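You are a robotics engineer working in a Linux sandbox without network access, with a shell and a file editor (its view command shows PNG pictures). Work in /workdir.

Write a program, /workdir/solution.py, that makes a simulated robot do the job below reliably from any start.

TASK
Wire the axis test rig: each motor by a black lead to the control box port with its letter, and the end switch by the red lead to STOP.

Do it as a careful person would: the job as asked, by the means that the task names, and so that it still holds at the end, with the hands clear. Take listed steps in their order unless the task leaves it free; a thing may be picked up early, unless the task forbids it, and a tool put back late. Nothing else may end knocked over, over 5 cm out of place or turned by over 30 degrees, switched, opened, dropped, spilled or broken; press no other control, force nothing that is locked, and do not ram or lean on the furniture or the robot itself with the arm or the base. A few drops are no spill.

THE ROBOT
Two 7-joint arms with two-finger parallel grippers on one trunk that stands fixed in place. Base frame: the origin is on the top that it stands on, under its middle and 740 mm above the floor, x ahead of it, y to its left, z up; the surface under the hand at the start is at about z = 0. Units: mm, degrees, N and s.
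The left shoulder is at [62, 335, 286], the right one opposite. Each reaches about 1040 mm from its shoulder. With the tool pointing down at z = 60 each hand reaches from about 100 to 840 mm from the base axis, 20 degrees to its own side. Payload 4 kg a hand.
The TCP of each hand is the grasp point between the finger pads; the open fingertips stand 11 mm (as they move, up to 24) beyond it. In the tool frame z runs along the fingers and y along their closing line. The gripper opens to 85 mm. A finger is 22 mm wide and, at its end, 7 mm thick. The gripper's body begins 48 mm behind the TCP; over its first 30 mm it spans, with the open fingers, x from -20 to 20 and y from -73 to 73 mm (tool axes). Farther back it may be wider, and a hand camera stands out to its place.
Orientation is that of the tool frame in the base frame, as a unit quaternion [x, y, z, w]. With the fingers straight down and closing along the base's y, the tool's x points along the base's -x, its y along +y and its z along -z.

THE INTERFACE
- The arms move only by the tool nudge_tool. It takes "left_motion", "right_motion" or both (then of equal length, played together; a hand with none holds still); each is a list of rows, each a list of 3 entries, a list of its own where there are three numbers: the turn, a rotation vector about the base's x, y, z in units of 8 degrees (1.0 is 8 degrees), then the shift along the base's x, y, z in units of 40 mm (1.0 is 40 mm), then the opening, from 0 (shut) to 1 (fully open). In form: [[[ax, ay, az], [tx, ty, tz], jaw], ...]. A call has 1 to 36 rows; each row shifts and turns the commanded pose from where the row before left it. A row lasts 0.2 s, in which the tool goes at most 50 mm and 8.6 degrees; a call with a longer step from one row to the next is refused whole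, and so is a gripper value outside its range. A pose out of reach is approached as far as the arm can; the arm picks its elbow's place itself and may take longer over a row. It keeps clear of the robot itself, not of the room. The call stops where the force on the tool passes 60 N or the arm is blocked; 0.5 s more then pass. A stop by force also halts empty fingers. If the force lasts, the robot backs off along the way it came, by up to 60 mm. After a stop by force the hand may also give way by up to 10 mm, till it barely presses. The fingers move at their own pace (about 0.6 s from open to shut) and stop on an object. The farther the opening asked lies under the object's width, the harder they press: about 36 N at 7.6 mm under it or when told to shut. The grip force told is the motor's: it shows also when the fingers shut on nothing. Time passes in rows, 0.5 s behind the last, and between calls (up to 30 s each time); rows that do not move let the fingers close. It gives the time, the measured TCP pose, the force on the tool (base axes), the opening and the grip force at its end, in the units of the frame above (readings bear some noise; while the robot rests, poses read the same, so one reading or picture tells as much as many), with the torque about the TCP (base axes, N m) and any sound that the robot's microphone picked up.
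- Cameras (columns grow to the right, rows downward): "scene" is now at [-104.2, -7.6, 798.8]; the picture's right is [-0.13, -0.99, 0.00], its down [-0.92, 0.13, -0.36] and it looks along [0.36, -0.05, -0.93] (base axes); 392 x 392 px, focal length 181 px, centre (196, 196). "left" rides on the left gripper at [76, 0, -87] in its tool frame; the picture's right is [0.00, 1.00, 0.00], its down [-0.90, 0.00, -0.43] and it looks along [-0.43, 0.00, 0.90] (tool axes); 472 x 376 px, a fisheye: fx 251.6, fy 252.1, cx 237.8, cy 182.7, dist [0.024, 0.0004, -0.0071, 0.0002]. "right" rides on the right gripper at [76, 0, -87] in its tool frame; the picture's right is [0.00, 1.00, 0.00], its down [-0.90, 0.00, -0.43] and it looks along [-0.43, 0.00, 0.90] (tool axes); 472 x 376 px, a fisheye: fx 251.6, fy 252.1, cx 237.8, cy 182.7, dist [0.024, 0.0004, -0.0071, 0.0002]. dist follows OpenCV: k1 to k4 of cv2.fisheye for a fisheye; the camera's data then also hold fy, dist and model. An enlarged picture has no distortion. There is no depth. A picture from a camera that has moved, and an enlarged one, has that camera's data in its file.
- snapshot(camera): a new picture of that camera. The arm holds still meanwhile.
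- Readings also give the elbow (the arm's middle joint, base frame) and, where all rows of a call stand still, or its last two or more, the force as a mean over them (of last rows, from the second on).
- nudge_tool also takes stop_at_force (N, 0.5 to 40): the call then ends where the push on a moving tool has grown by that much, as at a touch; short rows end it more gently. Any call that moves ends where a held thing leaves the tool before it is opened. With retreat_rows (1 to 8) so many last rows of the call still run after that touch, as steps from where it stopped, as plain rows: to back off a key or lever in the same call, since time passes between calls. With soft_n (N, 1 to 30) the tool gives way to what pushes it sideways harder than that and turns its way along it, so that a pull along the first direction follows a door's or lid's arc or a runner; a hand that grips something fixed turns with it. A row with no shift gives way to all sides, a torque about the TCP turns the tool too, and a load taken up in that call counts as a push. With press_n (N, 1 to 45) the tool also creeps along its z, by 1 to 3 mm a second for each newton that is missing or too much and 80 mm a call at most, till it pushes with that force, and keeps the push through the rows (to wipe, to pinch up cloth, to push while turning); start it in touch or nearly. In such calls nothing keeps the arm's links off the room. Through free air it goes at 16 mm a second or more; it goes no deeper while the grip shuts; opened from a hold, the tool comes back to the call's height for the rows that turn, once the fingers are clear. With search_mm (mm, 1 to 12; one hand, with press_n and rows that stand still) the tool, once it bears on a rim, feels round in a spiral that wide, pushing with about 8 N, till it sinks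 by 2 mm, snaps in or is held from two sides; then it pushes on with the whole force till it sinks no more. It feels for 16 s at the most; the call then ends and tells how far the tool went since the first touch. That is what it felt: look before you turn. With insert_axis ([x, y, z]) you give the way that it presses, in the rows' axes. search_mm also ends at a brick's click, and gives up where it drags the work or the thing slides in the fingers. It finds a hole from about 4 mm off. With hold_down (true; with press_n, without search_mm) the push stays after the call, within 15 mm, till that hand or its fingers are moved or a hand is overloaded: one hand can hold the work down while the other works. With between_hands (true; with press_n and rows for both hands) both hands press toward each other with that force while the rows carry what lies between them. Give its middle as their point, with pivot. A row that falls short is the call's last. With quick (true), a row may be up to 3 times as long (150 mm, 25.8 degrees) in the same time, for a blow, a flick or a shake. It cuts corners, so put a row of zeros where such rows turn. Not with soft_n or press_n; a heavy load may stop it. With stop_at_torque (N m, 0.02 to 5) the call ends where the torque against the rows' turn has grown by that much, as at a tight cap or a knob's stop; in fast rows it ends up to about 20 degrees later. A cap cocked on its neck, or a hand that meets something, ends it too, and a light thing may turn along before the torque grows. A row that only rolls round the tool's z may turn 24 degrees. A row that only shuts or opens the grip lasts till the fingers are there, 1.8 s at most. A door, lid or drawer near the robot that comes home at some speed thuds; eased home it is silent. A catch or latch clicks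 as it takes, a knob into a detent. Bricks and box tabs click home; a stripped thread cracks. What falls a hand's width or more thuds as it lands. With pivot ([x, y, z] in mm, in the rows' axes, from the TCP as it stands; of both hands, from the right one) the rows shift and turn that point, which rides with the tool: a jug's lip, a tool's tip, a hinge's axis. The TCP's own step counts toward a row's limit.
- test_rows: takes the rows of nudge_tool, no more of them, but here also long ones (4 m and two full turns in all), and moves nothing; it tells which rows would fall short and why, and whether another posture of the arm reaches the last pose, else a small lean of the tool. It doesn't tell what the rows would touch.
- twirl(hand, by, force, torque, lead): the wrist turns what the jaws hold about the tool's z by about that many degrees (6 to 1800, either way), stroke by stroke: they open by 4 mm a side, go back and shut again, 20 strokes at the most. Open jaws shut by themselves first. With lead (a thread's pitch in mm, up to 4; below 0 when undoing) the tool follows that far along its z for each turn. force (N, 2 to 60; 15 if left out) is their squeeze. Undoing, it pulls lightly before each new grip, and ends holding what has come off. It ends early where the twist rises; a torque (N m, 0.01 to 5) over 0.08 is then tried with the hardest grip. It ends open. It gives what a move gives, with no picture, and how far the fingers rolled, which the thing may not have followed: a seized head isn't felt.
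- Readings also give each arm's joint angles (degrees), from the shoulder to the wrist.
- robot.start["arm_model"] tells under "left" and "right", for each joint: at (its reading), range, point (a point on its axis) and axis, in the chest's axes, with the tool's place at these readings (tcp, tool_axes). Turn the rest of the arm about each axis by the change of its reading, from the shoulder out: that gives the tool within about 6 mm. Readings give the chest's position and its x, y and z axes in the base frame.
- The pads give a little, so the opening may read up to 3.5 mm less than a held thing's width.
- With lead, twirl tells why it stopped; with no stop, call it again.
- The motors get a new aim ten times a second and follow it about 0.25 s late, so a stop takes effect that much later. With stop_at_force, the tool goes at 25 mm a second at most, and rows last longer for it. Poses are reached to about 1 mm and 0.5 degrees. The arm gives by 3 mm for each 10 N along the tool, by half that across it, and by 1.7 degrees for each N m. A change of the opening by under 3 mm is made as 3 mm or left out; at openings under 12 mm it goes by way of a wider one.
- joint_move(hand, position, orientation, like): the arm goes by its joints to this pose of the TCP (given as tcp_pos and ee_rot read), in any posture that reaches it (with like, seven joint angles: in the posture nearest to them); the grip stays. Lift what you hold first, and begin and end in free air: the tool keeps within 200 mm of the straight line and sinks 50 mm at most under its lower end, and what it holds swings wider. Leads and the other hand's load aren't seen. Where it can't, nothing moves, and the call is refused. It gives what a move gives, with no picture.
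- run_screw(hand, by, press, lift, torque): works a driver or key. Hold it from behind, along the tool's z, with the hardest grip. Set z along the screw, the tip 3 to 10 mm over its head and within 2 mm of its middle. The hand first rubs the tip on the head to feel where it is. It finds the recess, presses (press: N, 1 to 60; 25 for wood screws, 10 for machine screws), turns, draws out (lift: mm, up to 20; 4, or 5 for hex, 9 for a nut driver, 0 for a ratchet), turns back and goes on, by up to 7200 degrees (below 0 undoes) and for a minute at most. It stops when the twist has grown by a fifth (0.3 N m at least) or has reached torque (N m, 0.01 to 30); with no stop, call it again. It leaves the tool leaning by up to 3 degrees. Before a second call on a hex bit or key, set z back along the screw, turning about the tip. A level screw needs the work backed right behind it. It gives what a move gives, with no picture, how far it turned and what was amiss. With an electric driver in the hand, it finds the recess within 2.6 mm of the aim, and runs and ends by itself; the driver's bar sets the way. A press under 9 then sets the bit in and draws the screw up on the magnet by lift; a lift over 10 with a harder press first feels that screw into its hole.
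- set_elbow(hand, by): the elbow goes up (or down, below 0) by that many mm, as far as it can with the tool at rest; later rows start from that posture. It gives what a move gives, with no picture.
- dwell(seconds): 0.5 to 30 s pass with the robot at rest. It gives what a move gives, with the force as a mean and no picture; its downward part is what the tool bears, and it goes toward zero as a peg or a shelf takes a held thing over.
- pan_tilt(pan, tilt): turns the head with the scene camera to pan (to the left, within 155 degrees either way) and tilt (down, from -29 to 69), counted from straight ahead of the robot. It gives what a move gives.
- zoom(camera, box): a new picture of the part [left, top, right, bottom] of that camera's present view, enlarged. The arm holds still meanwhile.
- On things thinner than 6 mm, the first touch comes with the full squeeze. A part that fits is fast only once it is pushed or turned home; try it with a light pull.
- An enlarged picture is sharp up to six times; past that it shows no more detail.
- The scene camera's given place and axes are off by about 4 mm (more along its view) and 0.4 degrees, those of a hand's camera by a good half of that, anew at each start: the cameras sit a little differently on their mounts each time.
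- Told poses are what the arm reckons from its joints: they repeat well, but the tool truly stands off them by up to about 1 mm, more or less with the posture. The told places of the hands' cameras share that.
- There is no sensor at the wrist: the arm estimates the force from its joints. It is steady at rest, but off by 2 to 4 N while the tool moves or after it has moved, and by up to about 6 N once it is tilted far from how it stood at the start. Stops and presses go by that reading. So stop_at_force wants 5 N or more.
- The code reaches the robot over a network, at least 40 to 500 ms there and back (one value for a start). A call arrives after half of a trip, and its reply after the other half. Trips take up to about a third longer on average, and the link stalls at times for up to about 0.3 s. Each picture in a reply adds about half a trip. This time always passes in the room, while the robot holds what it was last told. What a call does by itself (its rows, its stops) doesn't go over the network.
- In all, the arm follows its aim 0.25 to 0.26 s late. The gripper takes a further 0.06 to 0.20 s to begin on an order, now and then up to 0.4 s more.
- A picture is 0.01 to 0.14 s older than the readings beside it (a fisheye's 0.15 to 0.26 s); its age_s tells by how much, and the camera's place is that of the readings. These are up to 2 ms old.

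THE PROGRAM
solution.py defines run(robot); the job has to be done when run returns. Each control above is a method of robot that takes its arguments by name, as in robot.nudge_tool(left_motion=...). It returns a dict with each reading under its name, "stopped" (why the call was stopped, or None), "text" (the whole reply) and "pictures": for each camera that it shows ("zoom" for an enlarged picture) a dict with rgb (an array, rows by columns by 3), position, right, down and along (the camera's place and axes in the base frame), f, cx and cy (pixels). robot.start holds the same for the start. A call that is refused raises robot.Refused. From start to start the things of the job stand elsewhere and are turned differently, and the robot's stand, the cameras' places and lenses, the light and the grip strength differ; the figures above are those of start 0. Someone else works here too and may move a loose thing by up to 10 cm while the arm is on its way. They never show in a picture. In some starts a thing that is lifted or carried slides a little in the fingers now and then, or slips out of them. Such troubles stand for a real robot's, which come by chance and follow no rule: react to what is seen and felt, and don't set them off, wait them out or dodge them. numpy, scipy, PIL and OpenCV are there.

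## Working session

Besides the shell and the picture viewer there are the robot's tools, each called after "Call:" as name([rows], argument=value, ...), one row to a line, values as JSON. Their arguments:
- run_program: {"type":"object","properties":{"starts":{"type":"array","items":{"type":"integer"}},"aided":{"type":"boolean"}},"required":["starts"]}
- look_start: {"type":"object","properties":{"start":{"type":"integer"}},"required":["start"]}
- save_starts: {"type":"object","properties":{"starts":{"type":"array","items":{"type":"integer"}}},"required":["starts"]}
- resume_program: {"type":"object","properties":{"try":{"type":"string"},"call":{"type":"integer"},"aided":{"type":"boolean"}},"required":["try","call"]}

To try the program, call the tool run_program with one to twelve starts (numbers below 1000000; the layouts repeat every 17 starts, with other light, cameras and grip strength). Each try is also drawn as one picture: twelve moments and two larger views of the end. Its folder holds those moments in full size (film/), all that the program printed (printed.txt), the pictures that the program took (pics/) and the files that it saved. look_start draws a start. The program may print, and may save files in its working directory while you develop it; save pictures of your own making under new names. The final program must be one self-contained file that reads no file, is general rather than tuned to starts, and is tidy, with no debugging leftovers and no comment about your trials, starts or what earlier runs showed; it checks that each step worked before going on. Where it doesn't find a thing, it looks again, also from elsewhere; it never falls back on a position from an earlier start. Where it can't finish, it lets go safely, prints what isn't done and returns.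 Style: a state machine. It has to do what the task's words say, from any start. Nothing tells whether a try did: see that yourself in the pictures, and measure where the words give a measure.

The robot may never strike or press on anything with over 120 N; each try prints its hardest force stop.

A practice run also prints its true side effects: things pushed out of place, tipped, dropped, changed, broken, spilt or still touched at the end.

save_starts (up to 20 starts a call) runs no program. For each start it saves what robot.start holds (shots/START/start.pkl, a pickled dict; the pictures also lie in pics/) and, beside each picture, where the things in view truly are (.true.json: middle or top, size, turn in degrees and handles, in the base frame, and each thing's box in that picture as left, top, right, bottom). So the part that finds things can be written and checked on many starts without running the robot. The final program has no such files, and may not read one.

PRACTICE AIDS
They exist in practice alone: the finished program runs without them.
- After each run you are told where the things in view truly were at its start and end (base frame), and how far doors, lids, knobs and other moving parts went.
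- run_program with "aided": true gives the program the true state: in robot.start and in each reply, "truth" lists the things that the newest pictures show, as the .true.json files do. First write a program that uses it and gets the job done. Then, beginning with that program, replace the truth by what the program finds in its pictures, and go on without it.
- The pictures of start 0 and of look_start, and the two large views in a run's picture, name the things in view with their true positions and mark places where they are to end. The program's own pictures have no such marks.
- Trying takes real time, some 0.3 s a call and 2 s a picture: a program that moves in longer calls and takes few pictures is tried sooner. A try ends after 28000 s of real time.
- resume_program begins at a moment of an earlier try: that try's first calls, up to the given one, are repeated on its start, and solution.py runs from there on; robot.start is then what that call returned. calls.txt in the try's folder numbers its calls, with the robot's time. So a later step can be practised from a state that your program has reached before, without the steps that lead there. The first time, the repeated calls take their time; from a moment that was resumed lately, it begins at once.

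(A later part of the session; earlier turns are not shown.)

```bash
cd /workdir && cat src/70_job.py
```

```text
# ---------------------------------------------------------------- the job

MOST_SETBACKS = 40
MOST_ROUNDS = 22  # how often the work on one plug may be begun
MOST_MISSES = 5  # pushes at a socket, before the plug is laid down and taken anew
# Pushes (N), each with a twist of the plug (degrees); they are tried in turn until it snaps home.
PUSHES = ((18, 0), (25, 0), (25, 3), (25, -6), (25, 9), (25, -12), (25, 6), (32, 0), (39, 0), (45, 0))
GIVE = 0.15  # mm that the arm yields to each newton across the tool; along it, twice that
ON_RIM = 6.7  # a lightly pressed plug that stands higher than this has not found its slot
# How far a plug may have shifted and turned in the fingers since it was last seen.
UNMOVED, NUDGED, SLID = (0.3, 0.3, 0.3, 0.5, 0.5, 0.5), (2.5, 1.5, 2.5, 3, 8, 3), (8, 2, 8, 4, 40, 8)


class Job:
    """The state machine: each state is a method that returns the next one."""

    def __init__(self, robot):
        self.robot = robot
        self.mover = Mover(robot)
        self.eyes = Eyes(robot, self.mover)
        self.rig = self.table = self.planner = None
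        self.pairs = []  # ports with the sockets that they are to be wired to
        self.pair = ()  # the two in work
        self.target = self.anchor = None  # the socket to fill, and where the lead's other end is seated
        self.loose = []  # the plugs of the target's colour that lie about
        self.strangers = []  # those that lay there before the lead in work was laid out
        self.landing = None  # where that lead's free plug was laid
        self.hang = HANG  # how far that plug hung below the other
        self.sights = None  # the pictures of a search, once there has been one in this round
        self.pick = self.grip = self.pulled = self.posture = self.way = self.slot = None
        self.phantoms = []  # what looked like a plug from afar but not from near
        self.shunned = []  # places where picking went wrong, and with which hand
        self.setbacks = self.stuck = 0
        self.rounds = self.tugs = self.doubts = self.misses = self.sweeps = self.pulls = 0  # with the plug in work
        self.crumpled = CRUMPLED  # lowered with each try at straightening its lead
        self.chance = np.random.default_rng(0)

    def run(self):
        state = self.find_rig
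        while state and self.setbacks <= MOST_SETBACKS and self.rounds <= MOST_ROUNDS:
            dbg("STATE", state.__name__)
            try:
                state = state()
            except (Setback, self.robot.Refused) as why:
                print(f"{state.__name__}: {why}")
                self.setbacks += 1
                self.tugs += bool(self.grip and self.mover.now["stopped"])
                state = self.recover
        if state:
            self.give_up()
        undone = sum(not socket.filled for pair in self.pairs for socket in pair)
        print("All leads are wired." if self.pairs and not undone else
              f"Not done: {undone} plugs are not in their sockets." if self.pairs else
              "Not done: the rig and its letters could not be made out.")

    # -- looking

    def from_head(self):
        return [self.eyes.take("scene", tile, 240) for tile in TILES]

    def overview(self):
        for hand in HANDS:
            self.mover.park(hand)
        return self.from_head()

    def look_from(self, hand, target, radius, distance, yaw, lean):
        """A hand's picture of a place, from as near to that direction as the arm can get; or None."""
        changes = np.array(list(itertools.product((0, 50), (0, -25, 25), (0, -15, 15), (0, -15, 15))))
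        poses = np.array([view_pose(target, *(change + [distance, yaw, lean, 0])) for change in changes])
        try:
            self.mover.go_to_one(hand, poses[:, None], -np.abs(changes) @ (1 / np.array([200, 100, 50, 60])))
        except Setback:
            return None
        return self.eyes.take(hand, target, radius)

    def closer_overview(self):
        """Pictures of the table by the hands, which see behind what hides things from the head."""
        pictures = []
        for hand, spots in (("left", TILES[1:3] + TILES[5:]), ("right", TILES[:1] + TILES[3:5])):
            for spot in spots:
                spot = spot * [1, 0.7, 1] + [60, 0, 0]
                pictures.append(self.look_from(hand, spot, 260, 400, 50 * self.setbacks, 15))
            self.mover.park(hand)
        return [picture for picture in pictures if picture]

    def all_round(self, middle, distance, radius=150):
        """Pictures of a place by the head and by both hands."""
        pictures = [self.eyes.take("scene", middle, radius + 20)]
        for hand in HANDS:
            for yaw, lean in ((90, 20), (0, -5), (270, 20), (180, 0)):
                pictures.append(self.look_from(hand, middle, radius, distance, yaw + 10 * self.setbacks, lean))
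            self.mover.park(hand)
        return [picture for picture in pictures if picture]

    def find_rig(self):
        """Finds the rig, measures its sockets from all round and reads the letters."""
        for look in (self.overview, self.closer_overview):
            T, red_port = find_box(look())
            if T is not None:
                break
        else:
            raise Setback("the control box is not to be seen")
        rig = Rig(T, red_port)
        self.mover.things = [rig.body]
        pictures = self.all_round(apply(T, (0, 0, 55)), 330 if self.rig else 230)
        if self.rig:
            self.rig.find_again(T, pictures)
            return self.look_over
        if not (rig.calibrate(pictures, self.eyes.fixes, 18) and rig.find_parts(pictures)
                and rig.calibrate(pictures, self.eyes.fixes, 4)):
            raise Setback("the rig's sockets are not all to be seen")
        self.pairs = rig.pairs(pictures)
        if not self.pairs:
            raise Setback("the letters are not legible")
        self.rig, rig.bare = rig, (pictures, rig.pose)
        dbg("RIG", rig.pose[:3, 3], [(a.spot, b.spot) for a, b in self.pairs], self.eyes.fixes)
        return self.survey

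    def survey(self):
        """Makes sure that the rig stands where it stood."""
        pictures = self.overview()
        T, _ = find_box(pictures)
        dbg("BOX", T is not None and ((T - self.rig.pose)[:2, 3], turn_between(T, self.rig.pose)[2]))
        show(pictures[3:5] if self.rig.pose[1, 3] < 0 else pictures[4:6])
        if T is not None and not self.rig.stands_at(T):
            return self.find_rig
        return self.look_over(pictures)

    def look_over(self, pictures=None):
        """Looks over the table and chooses the next socket."""
        pictures = pictures or self.overview()
        self.mover.things, self.stuck = [self.rig.body], 0
        self.table = Table(pictures, self.rig, self.mover)
        open_pairs = [pair for pair in self.pairs if not all(socket.filled for socket in pair)]
        if self.mover.pops or not open_pairs:
            return self.inspect
        if sum(socket.filled for socket in self.pair) != 1:
            self.pair = max(open_pairs, key=lambda pair: any(socket.filled for socket in pair))
            self.landing = self.rig.at(min(self.pair, key=lambda socket: socket.filled))[:3, 3]
        self.target, other = sorted(self.pair, key=lambda socket: socket.filled)
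        self.rounds += 1
        socket = self.rig.at(self.target)
        if other.filled:
            reach = max(min(TETHER, self.hang + 45) - 10 * self.tugs, norm(self.target.spot - other.spot) + 20, 190)
            self.anchor, drops = Anchor(apply(self.rig.at(other), (BODY + BOOT + 10) * UP), reach), [(0, None)]
        else:
            self.anchor, drops = None, self.table.drops(socket, HANG)
        self.planner = Planner(self.mover, socket, self.anchor, drops)
        self.loose, self.sights = self.table.plugs(self.target.colour), None
        dbg("TARGET", self.target.spot, drops)
        return self.choose

    def search(self):
        """Looks for the plugs again, from close by."""
        self.sights = self.closer_overview() if self.anchor is None else self.all_round(self.anchor.point, 330, 250)
        self.loose = Table(self.sights, self.rig, self.mover).plugs(self.target.colour)
        return self.choose

    def inspect(self):
        """Looks whether every plug is still in its socket."""
        pictures = self.all_round(apply(self.rig.pose, (0, 0, 55)), 330)
        show(pictures)
        emptied, self.mover.pops = self.rig.emptied(pictures, self.mover.pops), 0
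        for socket in emptied:
            socket.filled = False
        if emptied:
            raise Setback("a plug has come out of its socket")
        return None if all(socket.filled for pair in self.pairs for socket in pair) else self.look_over

    # -- picking

    def candidates(self):
        """The loose plugs that would do for the target."""
        dbg("PLUGS", [(p.middle[:2].round().tolist(), round(float(p.score), 2)) for p in self.loose])
        plugs = [plug for plug in self.loose if plug.score > 0.8 or not any(map(plug.lies_like, self.phantoms))]
        if self.anchor is None:
            count = sum(socket.colour == self.target.colour and not socket.filled
                        for pair in self.pairs for socket in pair)
            return plugs[:count + 1]
        new = [plug for plug in plugs if norm(plug.middle - self.anchor.point) < 330
               and norm(plug.middle - self.landing) < 200 and not any(map(plug.lies_like, self.strangers))]
        return sorted(new, key=lambda plug: norm(plug.middle - self.landing) - 200 * plug.score)[:1]

    def tries(self, plug, hands=HANDS):
        """How often picking has gone wrong where this plug lies."""
        return sum(norm(plug.middle - place) < 20 and hand in hands for place, hand in self.shunned)

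    def plan_pick(self, hand, plug, by_front, tries):
        """After several failures the plug is first laid elsewhere."""
        return None if by_front and tries % 5 > 2 else self.planner.pick(hand, plug, by_front, tries)

    def choose(self):
        """Chooses a plug, a hand and a grasp; a plug that shows less clearly has to wait."""
        plugs = self.candidates()
        tries = min(map(self.tries, plugs), default=0)
        if tries > 1 and not self.sights:
            return self.search
        if tries > 3 and tries % 2 == 0:
            return self.fetch
        for clear, by_front in itertools.product((True, False), repeat=2):
            picks = [self.plan_pick(hand, set_down(plug, plug.middle + UP), by_front, self.tries(plug))
                     for plug in plugs if (plug.score - 0.04 * self.tries(plug) > 0.7) == clear for hand in HANDS]
            picks = [pick for pick in picks if pick]
            if picks:
                self.pick = max(picks, key=lambda pick: (
                    pick.worth + 4 * pick.plug.score - self.table.crowding(pick.plug)
                    - self.tries(pick.plug) - self.tries(pick.plug, [pick.hand]) / 2))
                dbg("PICK", self.pick.hand, self.pick.plug.middle, self.pick.worth, by_front)
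                return self.measure
        return self.fetch if self.sights else self.search

    def find_none(self):
        """Forgets what was ruled out, so that the next round looks at everything again."""
        self.rounds += 1
        self.phantoms.clear()
        self.shunned += [(plug.middle, None) for plug in self.loose]
        raise Setback(f"no {self.target.colour} plug is to be had")

    def look_closely(self, hand, plug, tries):
        """The plug as a hand sees it from where it stands and from aside; None if there is no plug."""
        mover, over = self.mover, self.mover.tool(hand)
        pictures = [self.eyes.take(hand, plug.middle, 60)]
        shifts = np.array([100 * heading(a) + rise * UP for a in range(0, 360, 30) for rise in (20, 60)])
        sides = np.array([blend(over, moved(over, shift), 3) for shift in shifts])
        _, ease = mover.try_out(hand, sides)
        sight = unit((sides[:, -1] @ CAMERA_IN_TOOL)[:, :3, 3] - plug.middle)
        worth = np.minimum(ease, 0.4) + sight[:, 2] - 2 * sight @ unit(pictures[0].eye - plug.middle)
        worth += np.abs(shifts @ over[:3, 1]) / 500 - np.maximum(shifts @ over[:3, 0], 0) / 100
        worth += 0.3 * tries * self.chance.random(len(sides))
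        worth -= 2 * (box_distance(*self.rig.body, sides[:, -1, :3, 3] * [1, 1, 0]) < 20)
        guard = GUARD if box_distance(*self.rig.body, plug.middle) < 60 else None
        mover.attempt(hand, sides[np.argmax(worth + 9 * (ease > 0))], guard=guard)
        pictures.append(self.eyes.take(hand, plug.middle, 60))
        mover.follow(hand, [over], guard=guard)
        first = spot_plug(pictures[0], plug)
        second = first and spot_plug(pictures[1], first)
        found = second and measure_plug(pictures, [first, second])
        dbg("FIT lying", found and (found.score, found.pose[:3].T.ravel()))
        show(pictures, found)
        return found if found and found.score > 0.45 else None

    def measure(self):
        """Looks at the chosen plug from two sides and plans the grasp anew."""
        hand, tries = self.pick.hand, self.tries(self.pick.plug)
        self.shunned.append((self.pick.plug.middle, hand))
        self.mover.reach(hand, pick_path(self.pick.grasp, self.anchor)[0], self.pick.posture)
        plug = self.look_closely(hand, self.pick.plug, tries)
        if not plug:
            self.phantoms.append(self.pick.plug)
            raise Setback("there is no plug where one was seen")
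        if plug.score < 0.55:
            raise Setback("the plug's outline is unclear")
        self.pick = (self.pick.by_front and self.plan_pick(hand, plug, True, tries)
                     or self.plan_pick(hand, plug, False, tries))
        if not self.pick:
            raise Setback("the plug lies awkwardly for this hand")
        return self.pick_up

    def stray_grabs(self):
        """The best ways to grab a stray plug or its cord: worth, pose, opening, the piece and how far along it is."""
        colour = self.target.colour
        if self.anchor:
            near, strangers = self.anchor.point, self.strangers
            cords = cord_holds(self.sights, colour, near)
        else:
            places = [plug.middle for plug in self.loose if self.table.gap(plug.middle[None]) > 0]
            places.append(self.rig.pose[:3, 3])
            near, strangers, cords = places[self.setbacks % len(places)], [], []
            self.sights = self.all_round(near, 330, 250)
        strays = [(plug.score - 0.03 * self.tries(plug), plug)
                  for plug in find_strays(self.sights, self.table, colour, near)
                  if all(norm((plug.middle - other.middle)[:2]) > 15 for other in strangers)]
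        dbg("STRAYS", [(p.middle, round(float(s), 2)) for s, p in strays])
        score, plug = max(strays, key=lambda stray: stray[0], default=(0, None))
        holds = [(plug, CORD, 1.5, 3)] * bool(score > 0.48) + [
            (piece, along, along / CORD - piece.pose[2, 2] ** 2, 10) for piece, along in cords]
< truncated lines 279-417 >
...([[moved(T, 70 * UP), moved(T, 35 * UP), T] for _, T in options])
        mover.set_jaw(helper, 32)
        k = mover.go_to_one(helper, paths, 3 * np.array([worth for worth, _ in options]))
        mover.follow(helper, [moved(paths[k, -1], 20 * UP)], 10, GUARD)
        mover.attempt(helper, [moved(paths[k, -1], -2 * UP)], 2.5, 5)
        mover.set_jaw(helper, 0)
        dbg("PINCH", k, options[k][0], mover.tool(helper)[:3, 3], mover.width(helper))
        return self.pull

    def pull(self):
        """Draws the cord taut. Once the whole of it has been, lifts the lead to lay it down anew."""
        mover, hand, helper = self.mover, self.grip.hand, OTHER[self.grip.hand]
        taut = 0
        if mover.width(helper) > 1.2:
            mover.attempt(hand, [self.pulled], 4, 7)
            self.landing = mover.tool(helper)[:3, 3] * [1, 1, 0]
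            cord = (mover.tool(hand) @ self.grip.frame)[:3, 3] - self.landing
            taut = norm(cord) if mover.now["stopped"] else np.inf
            dbg("PULLED", norm(cord), taut)
            mover.attempt(hand, [moved(mover.tool(hand), -25 * unit(cord))], 10)
        self.let_go(helper)
        self.withdraw(helper)
        self.check_grip()
        if taut < 290 and self.pulls < 4:
            return self.pinch
        mover.park(helper)
        tool = mover.tool(hand)
        lifts = [moved(tool, UP * (HIGH - tool[2, 3]) - [0, SIDE[hand] * back, 0]) for back in (100, 200, 0)]
        mover.follow(hand, [mover.freest(hand, lifts)], 25, GUARD)
        self.check_grip()
        return self.lay_down

    # -- handing over

    def present(self):
        """Holds the plug out to where the other hand can get behind it."""
        mover, giver = self.mover, self.grip.hand
        for _, _, way, self.posture in self.planner.meetings(self.grip, mover.joints(giver), mover.tool(giver)[None]):
            if mover.in_reach(giver, np.concatenate([way, way[-1:] @ RETREAT])):
                mover.follow(giver, way, 30, GUARD)
                self.check_grip()
                return self.size_up if self.anchor is None else self.hand_over
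        raise Setback("the hands can't meet")

    def see_held(self, *cameras):
        """Measures how the plug sits in the fingers, as the first camera has it; tells whether it showed.

        One camera alone is easily misled by a cord, so it may only make a small and clear correction."""
        self.mover.rest()
        self.check_grip()
        grip = self.grip
        tool = self.mover.tool(grip.hand)
        pictures = [self.eyes.take(camera, apply(tool @ grip.frame, (0, 0, -6)), 35) for camera in cameras]
        fits = [fit_held(pictures, grip.colour, grip.roll, tool @ grip.frame, spread)
                for spread in (UNMOVED, NUDGED, SLID)[:len(cameras) + 1]]
        scores = np.array([score for _, score in fits])
        scores += (0, 0.02, 0) if len(cameras) > 1 else (0.13, 0.02 if scores[1] > 0.61 else -0.13)
        frame, score = fits[scores.argmax()][0], scores.max()
        dbg("FIT held", cameras, (100 * scores).round(), (inv(tool @ grip.frame) @ frame)[:3, 3], turn_between(np.eye(4), inv(tool @ grip.frame) @ frame))
        show_held(pictures, grip, frame, score)
        if score < 0.44 + 0.06 * len(cameras) - 0.02 * min(self.doubts, 4):
            return False
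        grip.frame = inv(tool) @ frame
        return True

    def doubt(self):
        self.doubts += 1
        return Setback("the plug is not to be made out in the fingers")

    def hand_over(self):
        """The taker looks at the plug from behind, and if in doubt from higher up; then it grips its rear."""
        mover, grip = self.mover, self.grip
        giver, taker = grip.hand, OTHER[grip.hand]
        expected, held = grip.frame, mover.tool(giver) @ grip.frame
        mover.set_jaw(taker, 38)
        mover.reach(taker, held @ TAKEN @ BACKED, self.posture)
        if not (self.see_held(taker, giver) and grip.takable):
            grip.frame = expected
            higher = [held @ step(turn=(0, -tilt, 0)) @ TAKEN @ BACKED for tilt in (20, 14, 8)]
            mover.follow(taker, [mover.freest(taker, higher)], 20, GUARD)
            if not self.see_held(taker, giver):
                raise self.doubt()
        dbg("COVERED", grip.covered, grip.frame[2, 2])
        if not grip.takable:
            raise Setback("the plug has slid too far in the fingers")
        tool = mover.tool(giver)
        held = tool @ grip.frame
        axis = held[:3, 2] - max(grip.frame[2, 2] - 0.17, 0) * tool[:3, 2]
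        tips = apply(held, (0, 0, -grip.covered - 2.5))
        take = pose(tips, axis, np.cross(tool[:3, 1], axis)) @ step((0, 0, -FINGERTIP))
        mover.follow(taker, [take @ BACKED, take @ step((0, 0, -15))], 20, GUARD)
        mover.follow(taker, [take], 5, GUARD)
        mover.set_jaw(taker, 0)
        if abs(mover.width(taker) - mover.width(giver)) > 1.5:
            raise Setback(f"the fingers closed to {mover.width(taker)} mm, not on the plug alone")
        self.grip = rear_grip(taker, grip.colour, inv(take) @ held, grip.roll)
        self.let_go(giver, RETREAT)
        if not self.see_held(taker, giver):
            raise self.doubt()
        self.let_go(giver)
        mover.park(giver)
        return self.carry

    # -- plugging in

    def carry(self):
        mover, hand = self.mover, self.grip.hand
        if self.anchor is None:
            self.strangers = self.loose + Table(self.from_head(), self.rig, mover).plugs(self.grip.colour)
            self.planner.drops = self.table.drops(self.rig.at(self.target), self.hang) + [
                (worth - 0.6, drop) for worth, drop in self.planner.drops]
        for way, drop in self.planner.carries(hand, mover.tool(hand), self.grip.plug)[:10]:
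            if mover.in_reach(hand, np.concatenate([way, moved(way[-1:], -HOVER * UP)])):
                self.way = way
                mover.follow(hand, way, 25, GUARD)
                if self.anchor is None:
                    self.landing = drop * [1, 1, 0]
                    dbg("DROP", drop)
                self.misses = self.sweeps = 0
                return self.aim_plug
        raise Setback("the arm can't take the plug to the socket")

    def aim_plug(self):
        """Lines the plug up with the slot, as the hand's own camera sees both."""
        hand = self.grip.hand
        if not self.see_held(hand) and self.misses:
            raise self.doubt()
        socket = self.rig.at(self.target)
        picture = self.eyes.take(hand, socket[:3, 3], 40)
        pixel = find_slot(picture, socket, self.target.colour, 11)
        dbg("SLOTSCORE", slot_scores(picture, socket, self.target.colour, (2, 2))[0].max())
        if pixel is not None:
            ray = picture.ray(pixel)
            found = picture.eye + ray * (socket[2, 3] - picture.eye[2]) / ray[2]
            dbg("SLOT", found - socket[:3, 3])
            socket[:3, 3] = found
        show([picture] * (pixel is None))
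        self.slot = socket
        return self.sweep if pixel is None and self.sweeps < 2 + 2 * self.misses else self.insert

    @property
    def seat(self):
        """The tool pose at which the held plug would be home."""
        tool = self.mover.tool(self.grip.hand)
        hover = min(hover_poses(self.slot, self.grip.plug), key=lambda T: norm(turn_between(T, tool)))
        return moved(hover, -HOVER * UP)

    def sweep(self):
        """Wipes the plug's tip across the socket, to push aside a cord that lies on it."""
        mover, hand = self.mover, self.grip.hand
        way = 21 * self.seat[:3, :3] @ heading((0, 180, 90, 270)[self.sweeps % 4] + 45 * (self.sweeps // 4))
        self.sweeps += 1
        low = moved(self.seat, (TONGUE + 1.5) * UP)
        mover.follow(hand, [moved(low, 20 * UP - way)], 10, GUARD)
        mover.attempt(hand, [moved(low, -way), moved(low, way)], 4, 5)
        mover.follow(hand, [moved(mover.tool(hand), 20 * UP), moved(self.seat, HOVER * UP)], 10, GUARD)
        return self.aim_plug

    def press(self, force, shift=(0, 0, 0), twist=0, **options):
        """Presses the held plug down, with a shift sideways and a twist; gives how high it then stands."""
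        hand = self.grip.hand
        count = max(4, abs(twist))
        rows = [[[0, 0, twist / 8 / count], [shift[0] / 40 / count, shift[1] / 40 / count, 0], 0]] * count
        if twist:
            options["pivot"] = (self.mover.tool(hand)[:3, :3] @ self.grip.frame[:3, 3]).tolist()
        self.mover.send(hand, rows + [[[0, 0, 0], [0, 0, 0], 0]] * 6, press_n=force, insert_axis=[0, 0, -1], **options)
        dbg("PUSH", force, twist, "search_mm" in options, (inv(self.seat) @ self.mover.tool(hand))[:3, 3], "snap" in self.mover.now["text"])
        return self.mover.tool(hand)[2, 3] - self.seat[2, 3]

    def press_home(self, height, foot, idle):
        """Presses harder and harder until the plug snaps home, then takes the load off; gives its height.

        Under the push the arm also gives sideways, which would cock the plug; that is steered out.
        A plug that sticks all the same is twisted a little to and fro."""
        mover, hand = self.mover, self.grip.hand
        for push, twist in PUSHES:
            if mover.snaps or height < -3.5 or (push > 25 and height > min(ON_RIM - 2 + self.misses, ON_RIM)):
                break
            drift = (mover.tool(hand) - foot) @ self.grip.frame[:, 3] - GIVE * np.r_[mover.force(hand) - idle, 0]
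            height = self.press(push, np.clip(-drift, -1.5, 1.5).tolist(), twist)
        for _ in range(4):
            load = (mover.force(hand) - idle)[2]
            if load > 5:
                mover.send(hand, [[[0, 0, 0], [0, 0, 2 * GIVE * load / 40], 0]])
        return height

    def holds_fast(self):
        """Tries to lift the plug with a light pull; tells whether it stayed in the slot."""
        mover, hand = self.mover, self.grip.hand
        before = mover.tool(hand)
        mover.attempt(hand, [moved(self.seat, HOVER * UP)], 2.5, GUARD)
        if (mover.tool(hand) - before)[2, 3] > 5 or before[2, 3] - self.seat[2, 3] > ON_RIM - 2:
            return False
        mover.attempt(hand, [before], 2.5)
        return True

    def insert(self):
        """Feels the plug into the slot and presses it home."""
        mover, hand = self.mover, self.grip.hand
        start = moved(self.seat, (TONGUE + 4) * UP)
        mover.follow(hand, [start], 10, GUARD)
        mover.settle(hand, start)
        mover.rest()
        idle, mover.snaps = mover.force(hand), 0
        dbg("START", (inv(self.seat) @ mover.tool(hand))[:3, 3], turn_between(self.seat, mover.tool(hand)))
        mover.attempt(hand, [self.seat], 5, 6)
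        dbg("TOUCH", (inv(self.seat) @ mover.tool(hand))[:3, 3])
        foot = mover.tool(hand)
        height = self.press(12)
        if not mover.snaps and height > ON_RIM:
            height = self.press(18, search_mm=3.5)
            foot = mover.tool(hand)
        height = self.press_home(height, foot, idle)
        if mover.snaps:
            return self.release
        if self.holds_fast():
            return self.regrip
        self.misses += 1
        if self.misses >= MOST_MISSES or height < -3.5:
            raise Setback("the plug does not go in")
        return self.aim_plug

    def regrip(self):
        """Takes a fresh, upright hold of a plug that sticks in its slot, and presses it again."""
        mover, hand, roll = self.mover, self.grip.hand, self.grip.roll
        self.grip = rear_grip(hand, self.grip.colour, inv(TAKEN), roll)
        mover.set_jaw(hand, 28)
        mover.attempt(hand, [moved(self.seat, 2 * UP)], 3, GUARD)
        mover.rest()
        idle = mover.force(hand)
        mover.set_jaw(hand, 0)
        self.check_grip()
        self.press_home(2, mover.tool(hand), idle)
        if mover.snaps or self.holds_fast():
            return self.release
        raise Setback("the plug does not go in")

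    def release(self):
        """Lets go of the seated plug and slips the hand sideways out of the cord's arch."""
        mover, hand = self.mover, self.grip.hand
        self.target.filled, self.grip, self.way = True, None, None
        self.shunned.clear()
        self.rounds, self.tugs, self.doubts, self.crumpled = 0, 0, 0, CRUMPLED
        mover.set_jaw(hand, 28)
        aside, out = side_path(mover.tool(hand))
        away = 0 if self.anchor is None else 35 * unit((aside[:3, 3] - self.anchor.point) * [1, 1, 0])
        mover.attempt(hand, [aside, moved(out, away)], 4, 7)
        self.withdraw(hand)
        return self.survey

    def withdraw(self, hand):
        """Raises a hand; where a cord holds it back, it yields, sinks a little and turns out of the loop."""
        mover = self.mover
        for turn, lean in ((80, 0), (0, 35), (-140, 0), (0, -35), (140, 0), (80, 0)):
            if mover.back_off(hand, 6):
                return
            pull = mover.force(hand) * [1, 1, 0]
            dbg("SNAG", mover.force(hand), pull @ mover.tool(hand)[:3, :3])
            mover.attempt(hand, [moved(mover.tool(hand), np.clip(6 * pull, -20, 20) - 30 * UP)], 5, 7)
            side = 1 if self.anchor is None else -np.sign(apply(inv(mover.tool(hand)), self.anchor.point)[1])
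            mover.attempt(hand, [mover.tool(hand) @ step(turn=(side * lean, 0, side * turn))], 10, 7)
            ahead = -25 if pull @ mover.tool(hand)[:3, 0] < -2 else 40
            mover.attempt(hand, [mover.tool(hand) @ step((ahead, 0, 0))], 10, 7)
        raise Setback(f"the {hand} hand is caught in a cord")

    def clear_away(self, hand):
        if self.mover.jaw[hand] < 1:
            self.let_go(hand)
        self.withdraw(hand)
        self.mover.park(hand)

    def recover(self):
        """Gets the hands free after a setback. A plug that is still held is laid down, or else let go."""
        mover = self.mover
        self.stuck += 1
        if self.grip and self.way is not None:
            mover.retrace(self.grip.hand, self.way)
        if self.grip and self.stuck > 3:
            tool = mover.tool(self.grip.hand)
            mover.attempt(self.grip.hand, [moved(tool, UP * min(0, 130 - tool[2, 3]))], 5, 6)
        if self.grip and (self.stuck > 3 or mover.width(self.grip.hand) < THICK - 2.5):
            self.grip = None
        self.way = None
        for hand in HANDS:
            if not (self.grip and self.grip.hand == hand):
                self.clear_away(hand)
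        return self.lay_down if self.grip else self.survey if self.rig else self.find_rig

    def give_up(self):
        """Lays down what is held and takes the hands away."""
        with contextlib.suppress(Setback, self.robot.Refused):
            if self.recover() == self.lay_down:
                self.lay_down()
        for hand in HANDS:
            with contextlib.suppress(Setback, self.robot.Refused):
                self.clear_away(hand)


def run(robot):
    Job(robot).run()
```

```bash
cd /workdir && sed -n 276,420p src/70_job.py
```

```text
        score, plug = max(strays, key=lambda stray: stray[0], default=(0, None))
        holds = [(plug, CORD, 1.5, 3)] * bool(score > 0.48) + [
            (piece, along, along / CORD - piece.pose[2, 2] ** 2, 10) for piece, along in cords]
        options = [(worth + bonus - 0.6 * self.tries(piece) + 0.2 * self.chance.random(), T, opening, piece, along)
                   for piece, along, bonus, depth in holds for worth, T, opening in grabs(piece, self.rig, depth)]
        return sorted(options, key=lambda option: -option[0])[:60]

    def fetch(self):
        """Grabs a stray plug from above, or else its cord, to lay it on the table."""
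        mover, options = self.mover, self.stray_grabs()
        if not options:
            return self.find_none
        worth = np.array([option[0] for option in options])
        nears = [T @ step((0, 0, -max(90 - T[2, 3], 35))) for _, T, *_ in options]
        paths = np.array([[moved(T, UP * max(220 - T[2, 3], 0)), T] for T in nears])
        eases = {hand: mover.postures(hand, paths)[2] for hand in HANDS}
        hand = max(HANDS, key=lambda h: (eases[h] + worth - 9 * (eases[h] < 0)).max() + self.chance.random() / 2)
        k = mover.go_to_one(hand, paths, 2 * worth)
        _, grab, opening, piece, along = options[k]
        self.shunned.append((piece.middle, hand))
        mover.set_jaw(hand, opening)
        if not mover.attempt(hand, [nears[k], grab @ step((0, 0, np.clip(grab[2, 3] - 26, 0, 4)))], 3, 5):
            mover.attempt(hand, [mover.tool(hand) @ step((0, 0, finger_reach(opening) - FINGERTIP - 2))])
        mover.set_jaw(hand, 0)
        dbg("GRAB", along, piece.middle, piece.pose[:3, 2], worth[k], grab[:3, 2], (inv(grab) @ mover.tool(hand))[:3, 3], mover.width(hand))
        if not (THICK - 4.5 if along == CORD else 1.2) < mover.width(hand) < BODY + TONGUE:
            raise Setback("the fingers missed the stray lead")
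        frame = inv(mover.tool(hand)) @ piece.pose
        mover.attempt(hand, [nears[k], moved(nears[k], UP * max(0, 130 - nears[k][2, 3]))], 4, GUARD)
        if mover.now["stopped"]:
            raise Setback("what the fingers have grabbed does not come up")
        self.grip = Grip(hand, piece.colour, frame, 0, ASLANT if along == CORD else UPRIGHT)
        if self.anchor:
            self.anchor.reach = min(self.anchor.reach, along)
        return self.lay_down

    def pick_up(self):
        mover, hand, plug = self.mover, self.pick.hand, self.pick.plug
        path = pick_path(self.pick.grasp, self.anchor)
        mover.reach(hand, path[0], self.pick.posture)
        if not mover.in_reach(hand, route(path)):
            raise Setback("the arm can't get down to the plug")
        pictures = [self.eyes.take(hand, plug.middle, 40)]
        fresh = fit_plug(pictures, plug.colour, plug.pose, (0.5, 3, 3, 1, 1, 1), 5)
        dbg("FIT again", fresh.score, fresh.middle - plug.middle)
        if fresh.score < 0.5:
            raise Setback("the plug has been moved")
        grasp = moved(self.pick.grasp, (fresh.middle - plug.middle) * [1, 1, 0])
        grip = lying_grip(hand, fresh, grasp)
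        mover.set_jaw(hand, opening_for(fresh, grasp))
        mover.follow(hand, [grasp @ step((0, 0, -18))], 10, GUARD)
        if not mover.attempt(hand, [grasp], 5, GUARD) and norm((mover.tool(hand) - grasp)[:3, 3]) > 2.5:
            raise Setback("the fingers came down on something")
        mover.set_jaw(hand, 0)
        grip.roll = 90 * (mover.width(hand) < (WIDE[plug.colour] + THICK) / 2 + 0.3)
        if not -1.2 < mover.width(hand) - grip.width < (1.6 if self.pick.by_front else 5):
            raise Setback(f"the fingers closed to {mover.width(hand)} mm, not on the plug alone")
        self.grip = grip
        mover.follow(hand, path[2:], 25, GUARD)
        self.check_grip()
        return self.present if self.pick.by_front else self.lay_down

    def check_grip(self):
        if self.mover.width(self.grip.hand) < THICK - 2.5:
            self.grip = None
            raise Setback("the plug slipped out of the fingers")

    def lay_down(self):
        """Lays the held plug on a free part of the table.

        A plugged-in lead is drawn taut for a moment, or it would spring back when it is let go.
        But where it has just held the hand back, it is not pulled that way again: that might drag the rig."""
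        mover, hand, anchor = self.mover, self.grip.hand, self.anchor
        if anchor and hand in mover.halts:
            anchor.snags += (mover.halts.pop(hand),)
        _, risen, above, over, low, down, taut = mover.best_way(
            hand, lambda tool: self.table.lay_corners(self.grip, tool, anchor), (4, 12, 2, 3, 1, 3),
            lambda paths: cord_worth(paths[:, :-3], self.grip.frame, anchor))
        mover.follow(hand, [risen], 5, 6)
        mover.follow(hand, route([risen, above, over, low]), 30, 7 if anchor and anchor.snags else GUARD)
        if taut is not low:
            mover.attempt(hand, [taut], 3, 7)
            dbg("STRETCH", norm(mover.tool(hand)[:3, 3] - self.anchor.point), mover.force(hand), mover.now["stopped"])
            mover.attempt(hand, [low], 15)
        mover.attempt(hand, [down], 5, 7)
        self.landing = (down @ self.grip.frame)[:3, 3]
        dbg("LAID", self.landing, taut is not low)
        self.grip = None
        self.let_go(hand)
        self.withdraw(hand)
        return self.survey

    def let_go(self, hand, way=step((0, 0, -60))):
        """Opens the fingers a little and draws them back."""
        mover = self.mover
        mover.set_jaw(hand, max(mover.width(hand), 28))
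        ways = [way] + [step((x, y, -40)) for x in (0, 25, -20) for y in (0, -4, 4)]
        mover.attempt(hand, [mover.freest(hand, mover.tool(hand) @ np.array(ways))], 10, GUARD)

    # -- straightening

    def size_up(self):
        """Finds out how far the lead hangs down, by watching what moves along with the hand."""
        mover, grip = self.mover, self.grip
        tool = mover.tool(grip.hand)
        shifts = [length * heading(SIDE[grip.hand] * a) for length in (130, 90) for a in (90, -90, 60, -60, 120, -120)]
        aside = mover.freest(grip.hand, [moved(tool, shift) for shift in shifts])
        behind = -60 * unit(tool[:3, 0] * [1, 1, 0])
        points = [(T @ grip.frame)[:3, 3] + behind for T in (tool, aside)]
        pictures = []
        for goal in (aside, tool):
            pictures.append(self.eyes.take("scene", np.mean(points, axis=0) - 140 * UP, 270))
            mover.follow(grip.hand, [goal], 20, GUARD)
        self.check_grip()
        hang = measure_hang(pictures, points, grip.colour)
        dbg_hang(hang, pictures, points)
        self.hang = np.clip(hang - 15, 170, HANG) if hang else HANG
        return self.trail if (hang or 150) < self.crumpled else self.hand_over

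    def trail(self):
        """Trails a crumpled lead onto the table, where the other hand can pinch it."""
        mover, grip = self.mover, self.grip
        self.crumpled = min(self.crumpled - 25, 165)
        corners = mover.best_way(grip.hand, lambda tool: self.table.trail_corners(grip, tool), (12, 2, 2, 3))
        mover.follow(grip.hand, route(corners[:-1]), 25, GUARD)
        self.check_grip()
        self.landing, self.pulled, self.pulls = (corners[-3] @ grip.frame)[:3, 3] * [1, 1, 0], corners[-1], 0
        return self.pinch

    def pinch(self):
        """Takes hold of the trailed lead, as near to its far end as there is room."""
        mover, helper = self.mover, OTHER[self.grip.hand]
        self.pulls += 1
        for yaw in np.roll((0, 180, 90, 270), 1 - self.pulls):
            picture = self.look_from(helper, self.landing, 150, 260, yaw, 0)
            options = self.table.pinches(picture, self.landing, self.grip) if picture else []
            show_pinches(picture, options)
            if options:
                break
        else:
            raise Setback("the trailed lead is not to be seen")
        paths = np.array([[moved(T, 70 * UP), moved(T, 35 * UP), T] for _, T in options])
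        mover.set_jaw(helper, 32)
        k = mover.go_to_one(helper, paths, 3 * np.array([worth for worth, _ in options]))
        mover.follow(helper, [moved(paths[k, -1], 20 * UP)], 10, GUARD)
```

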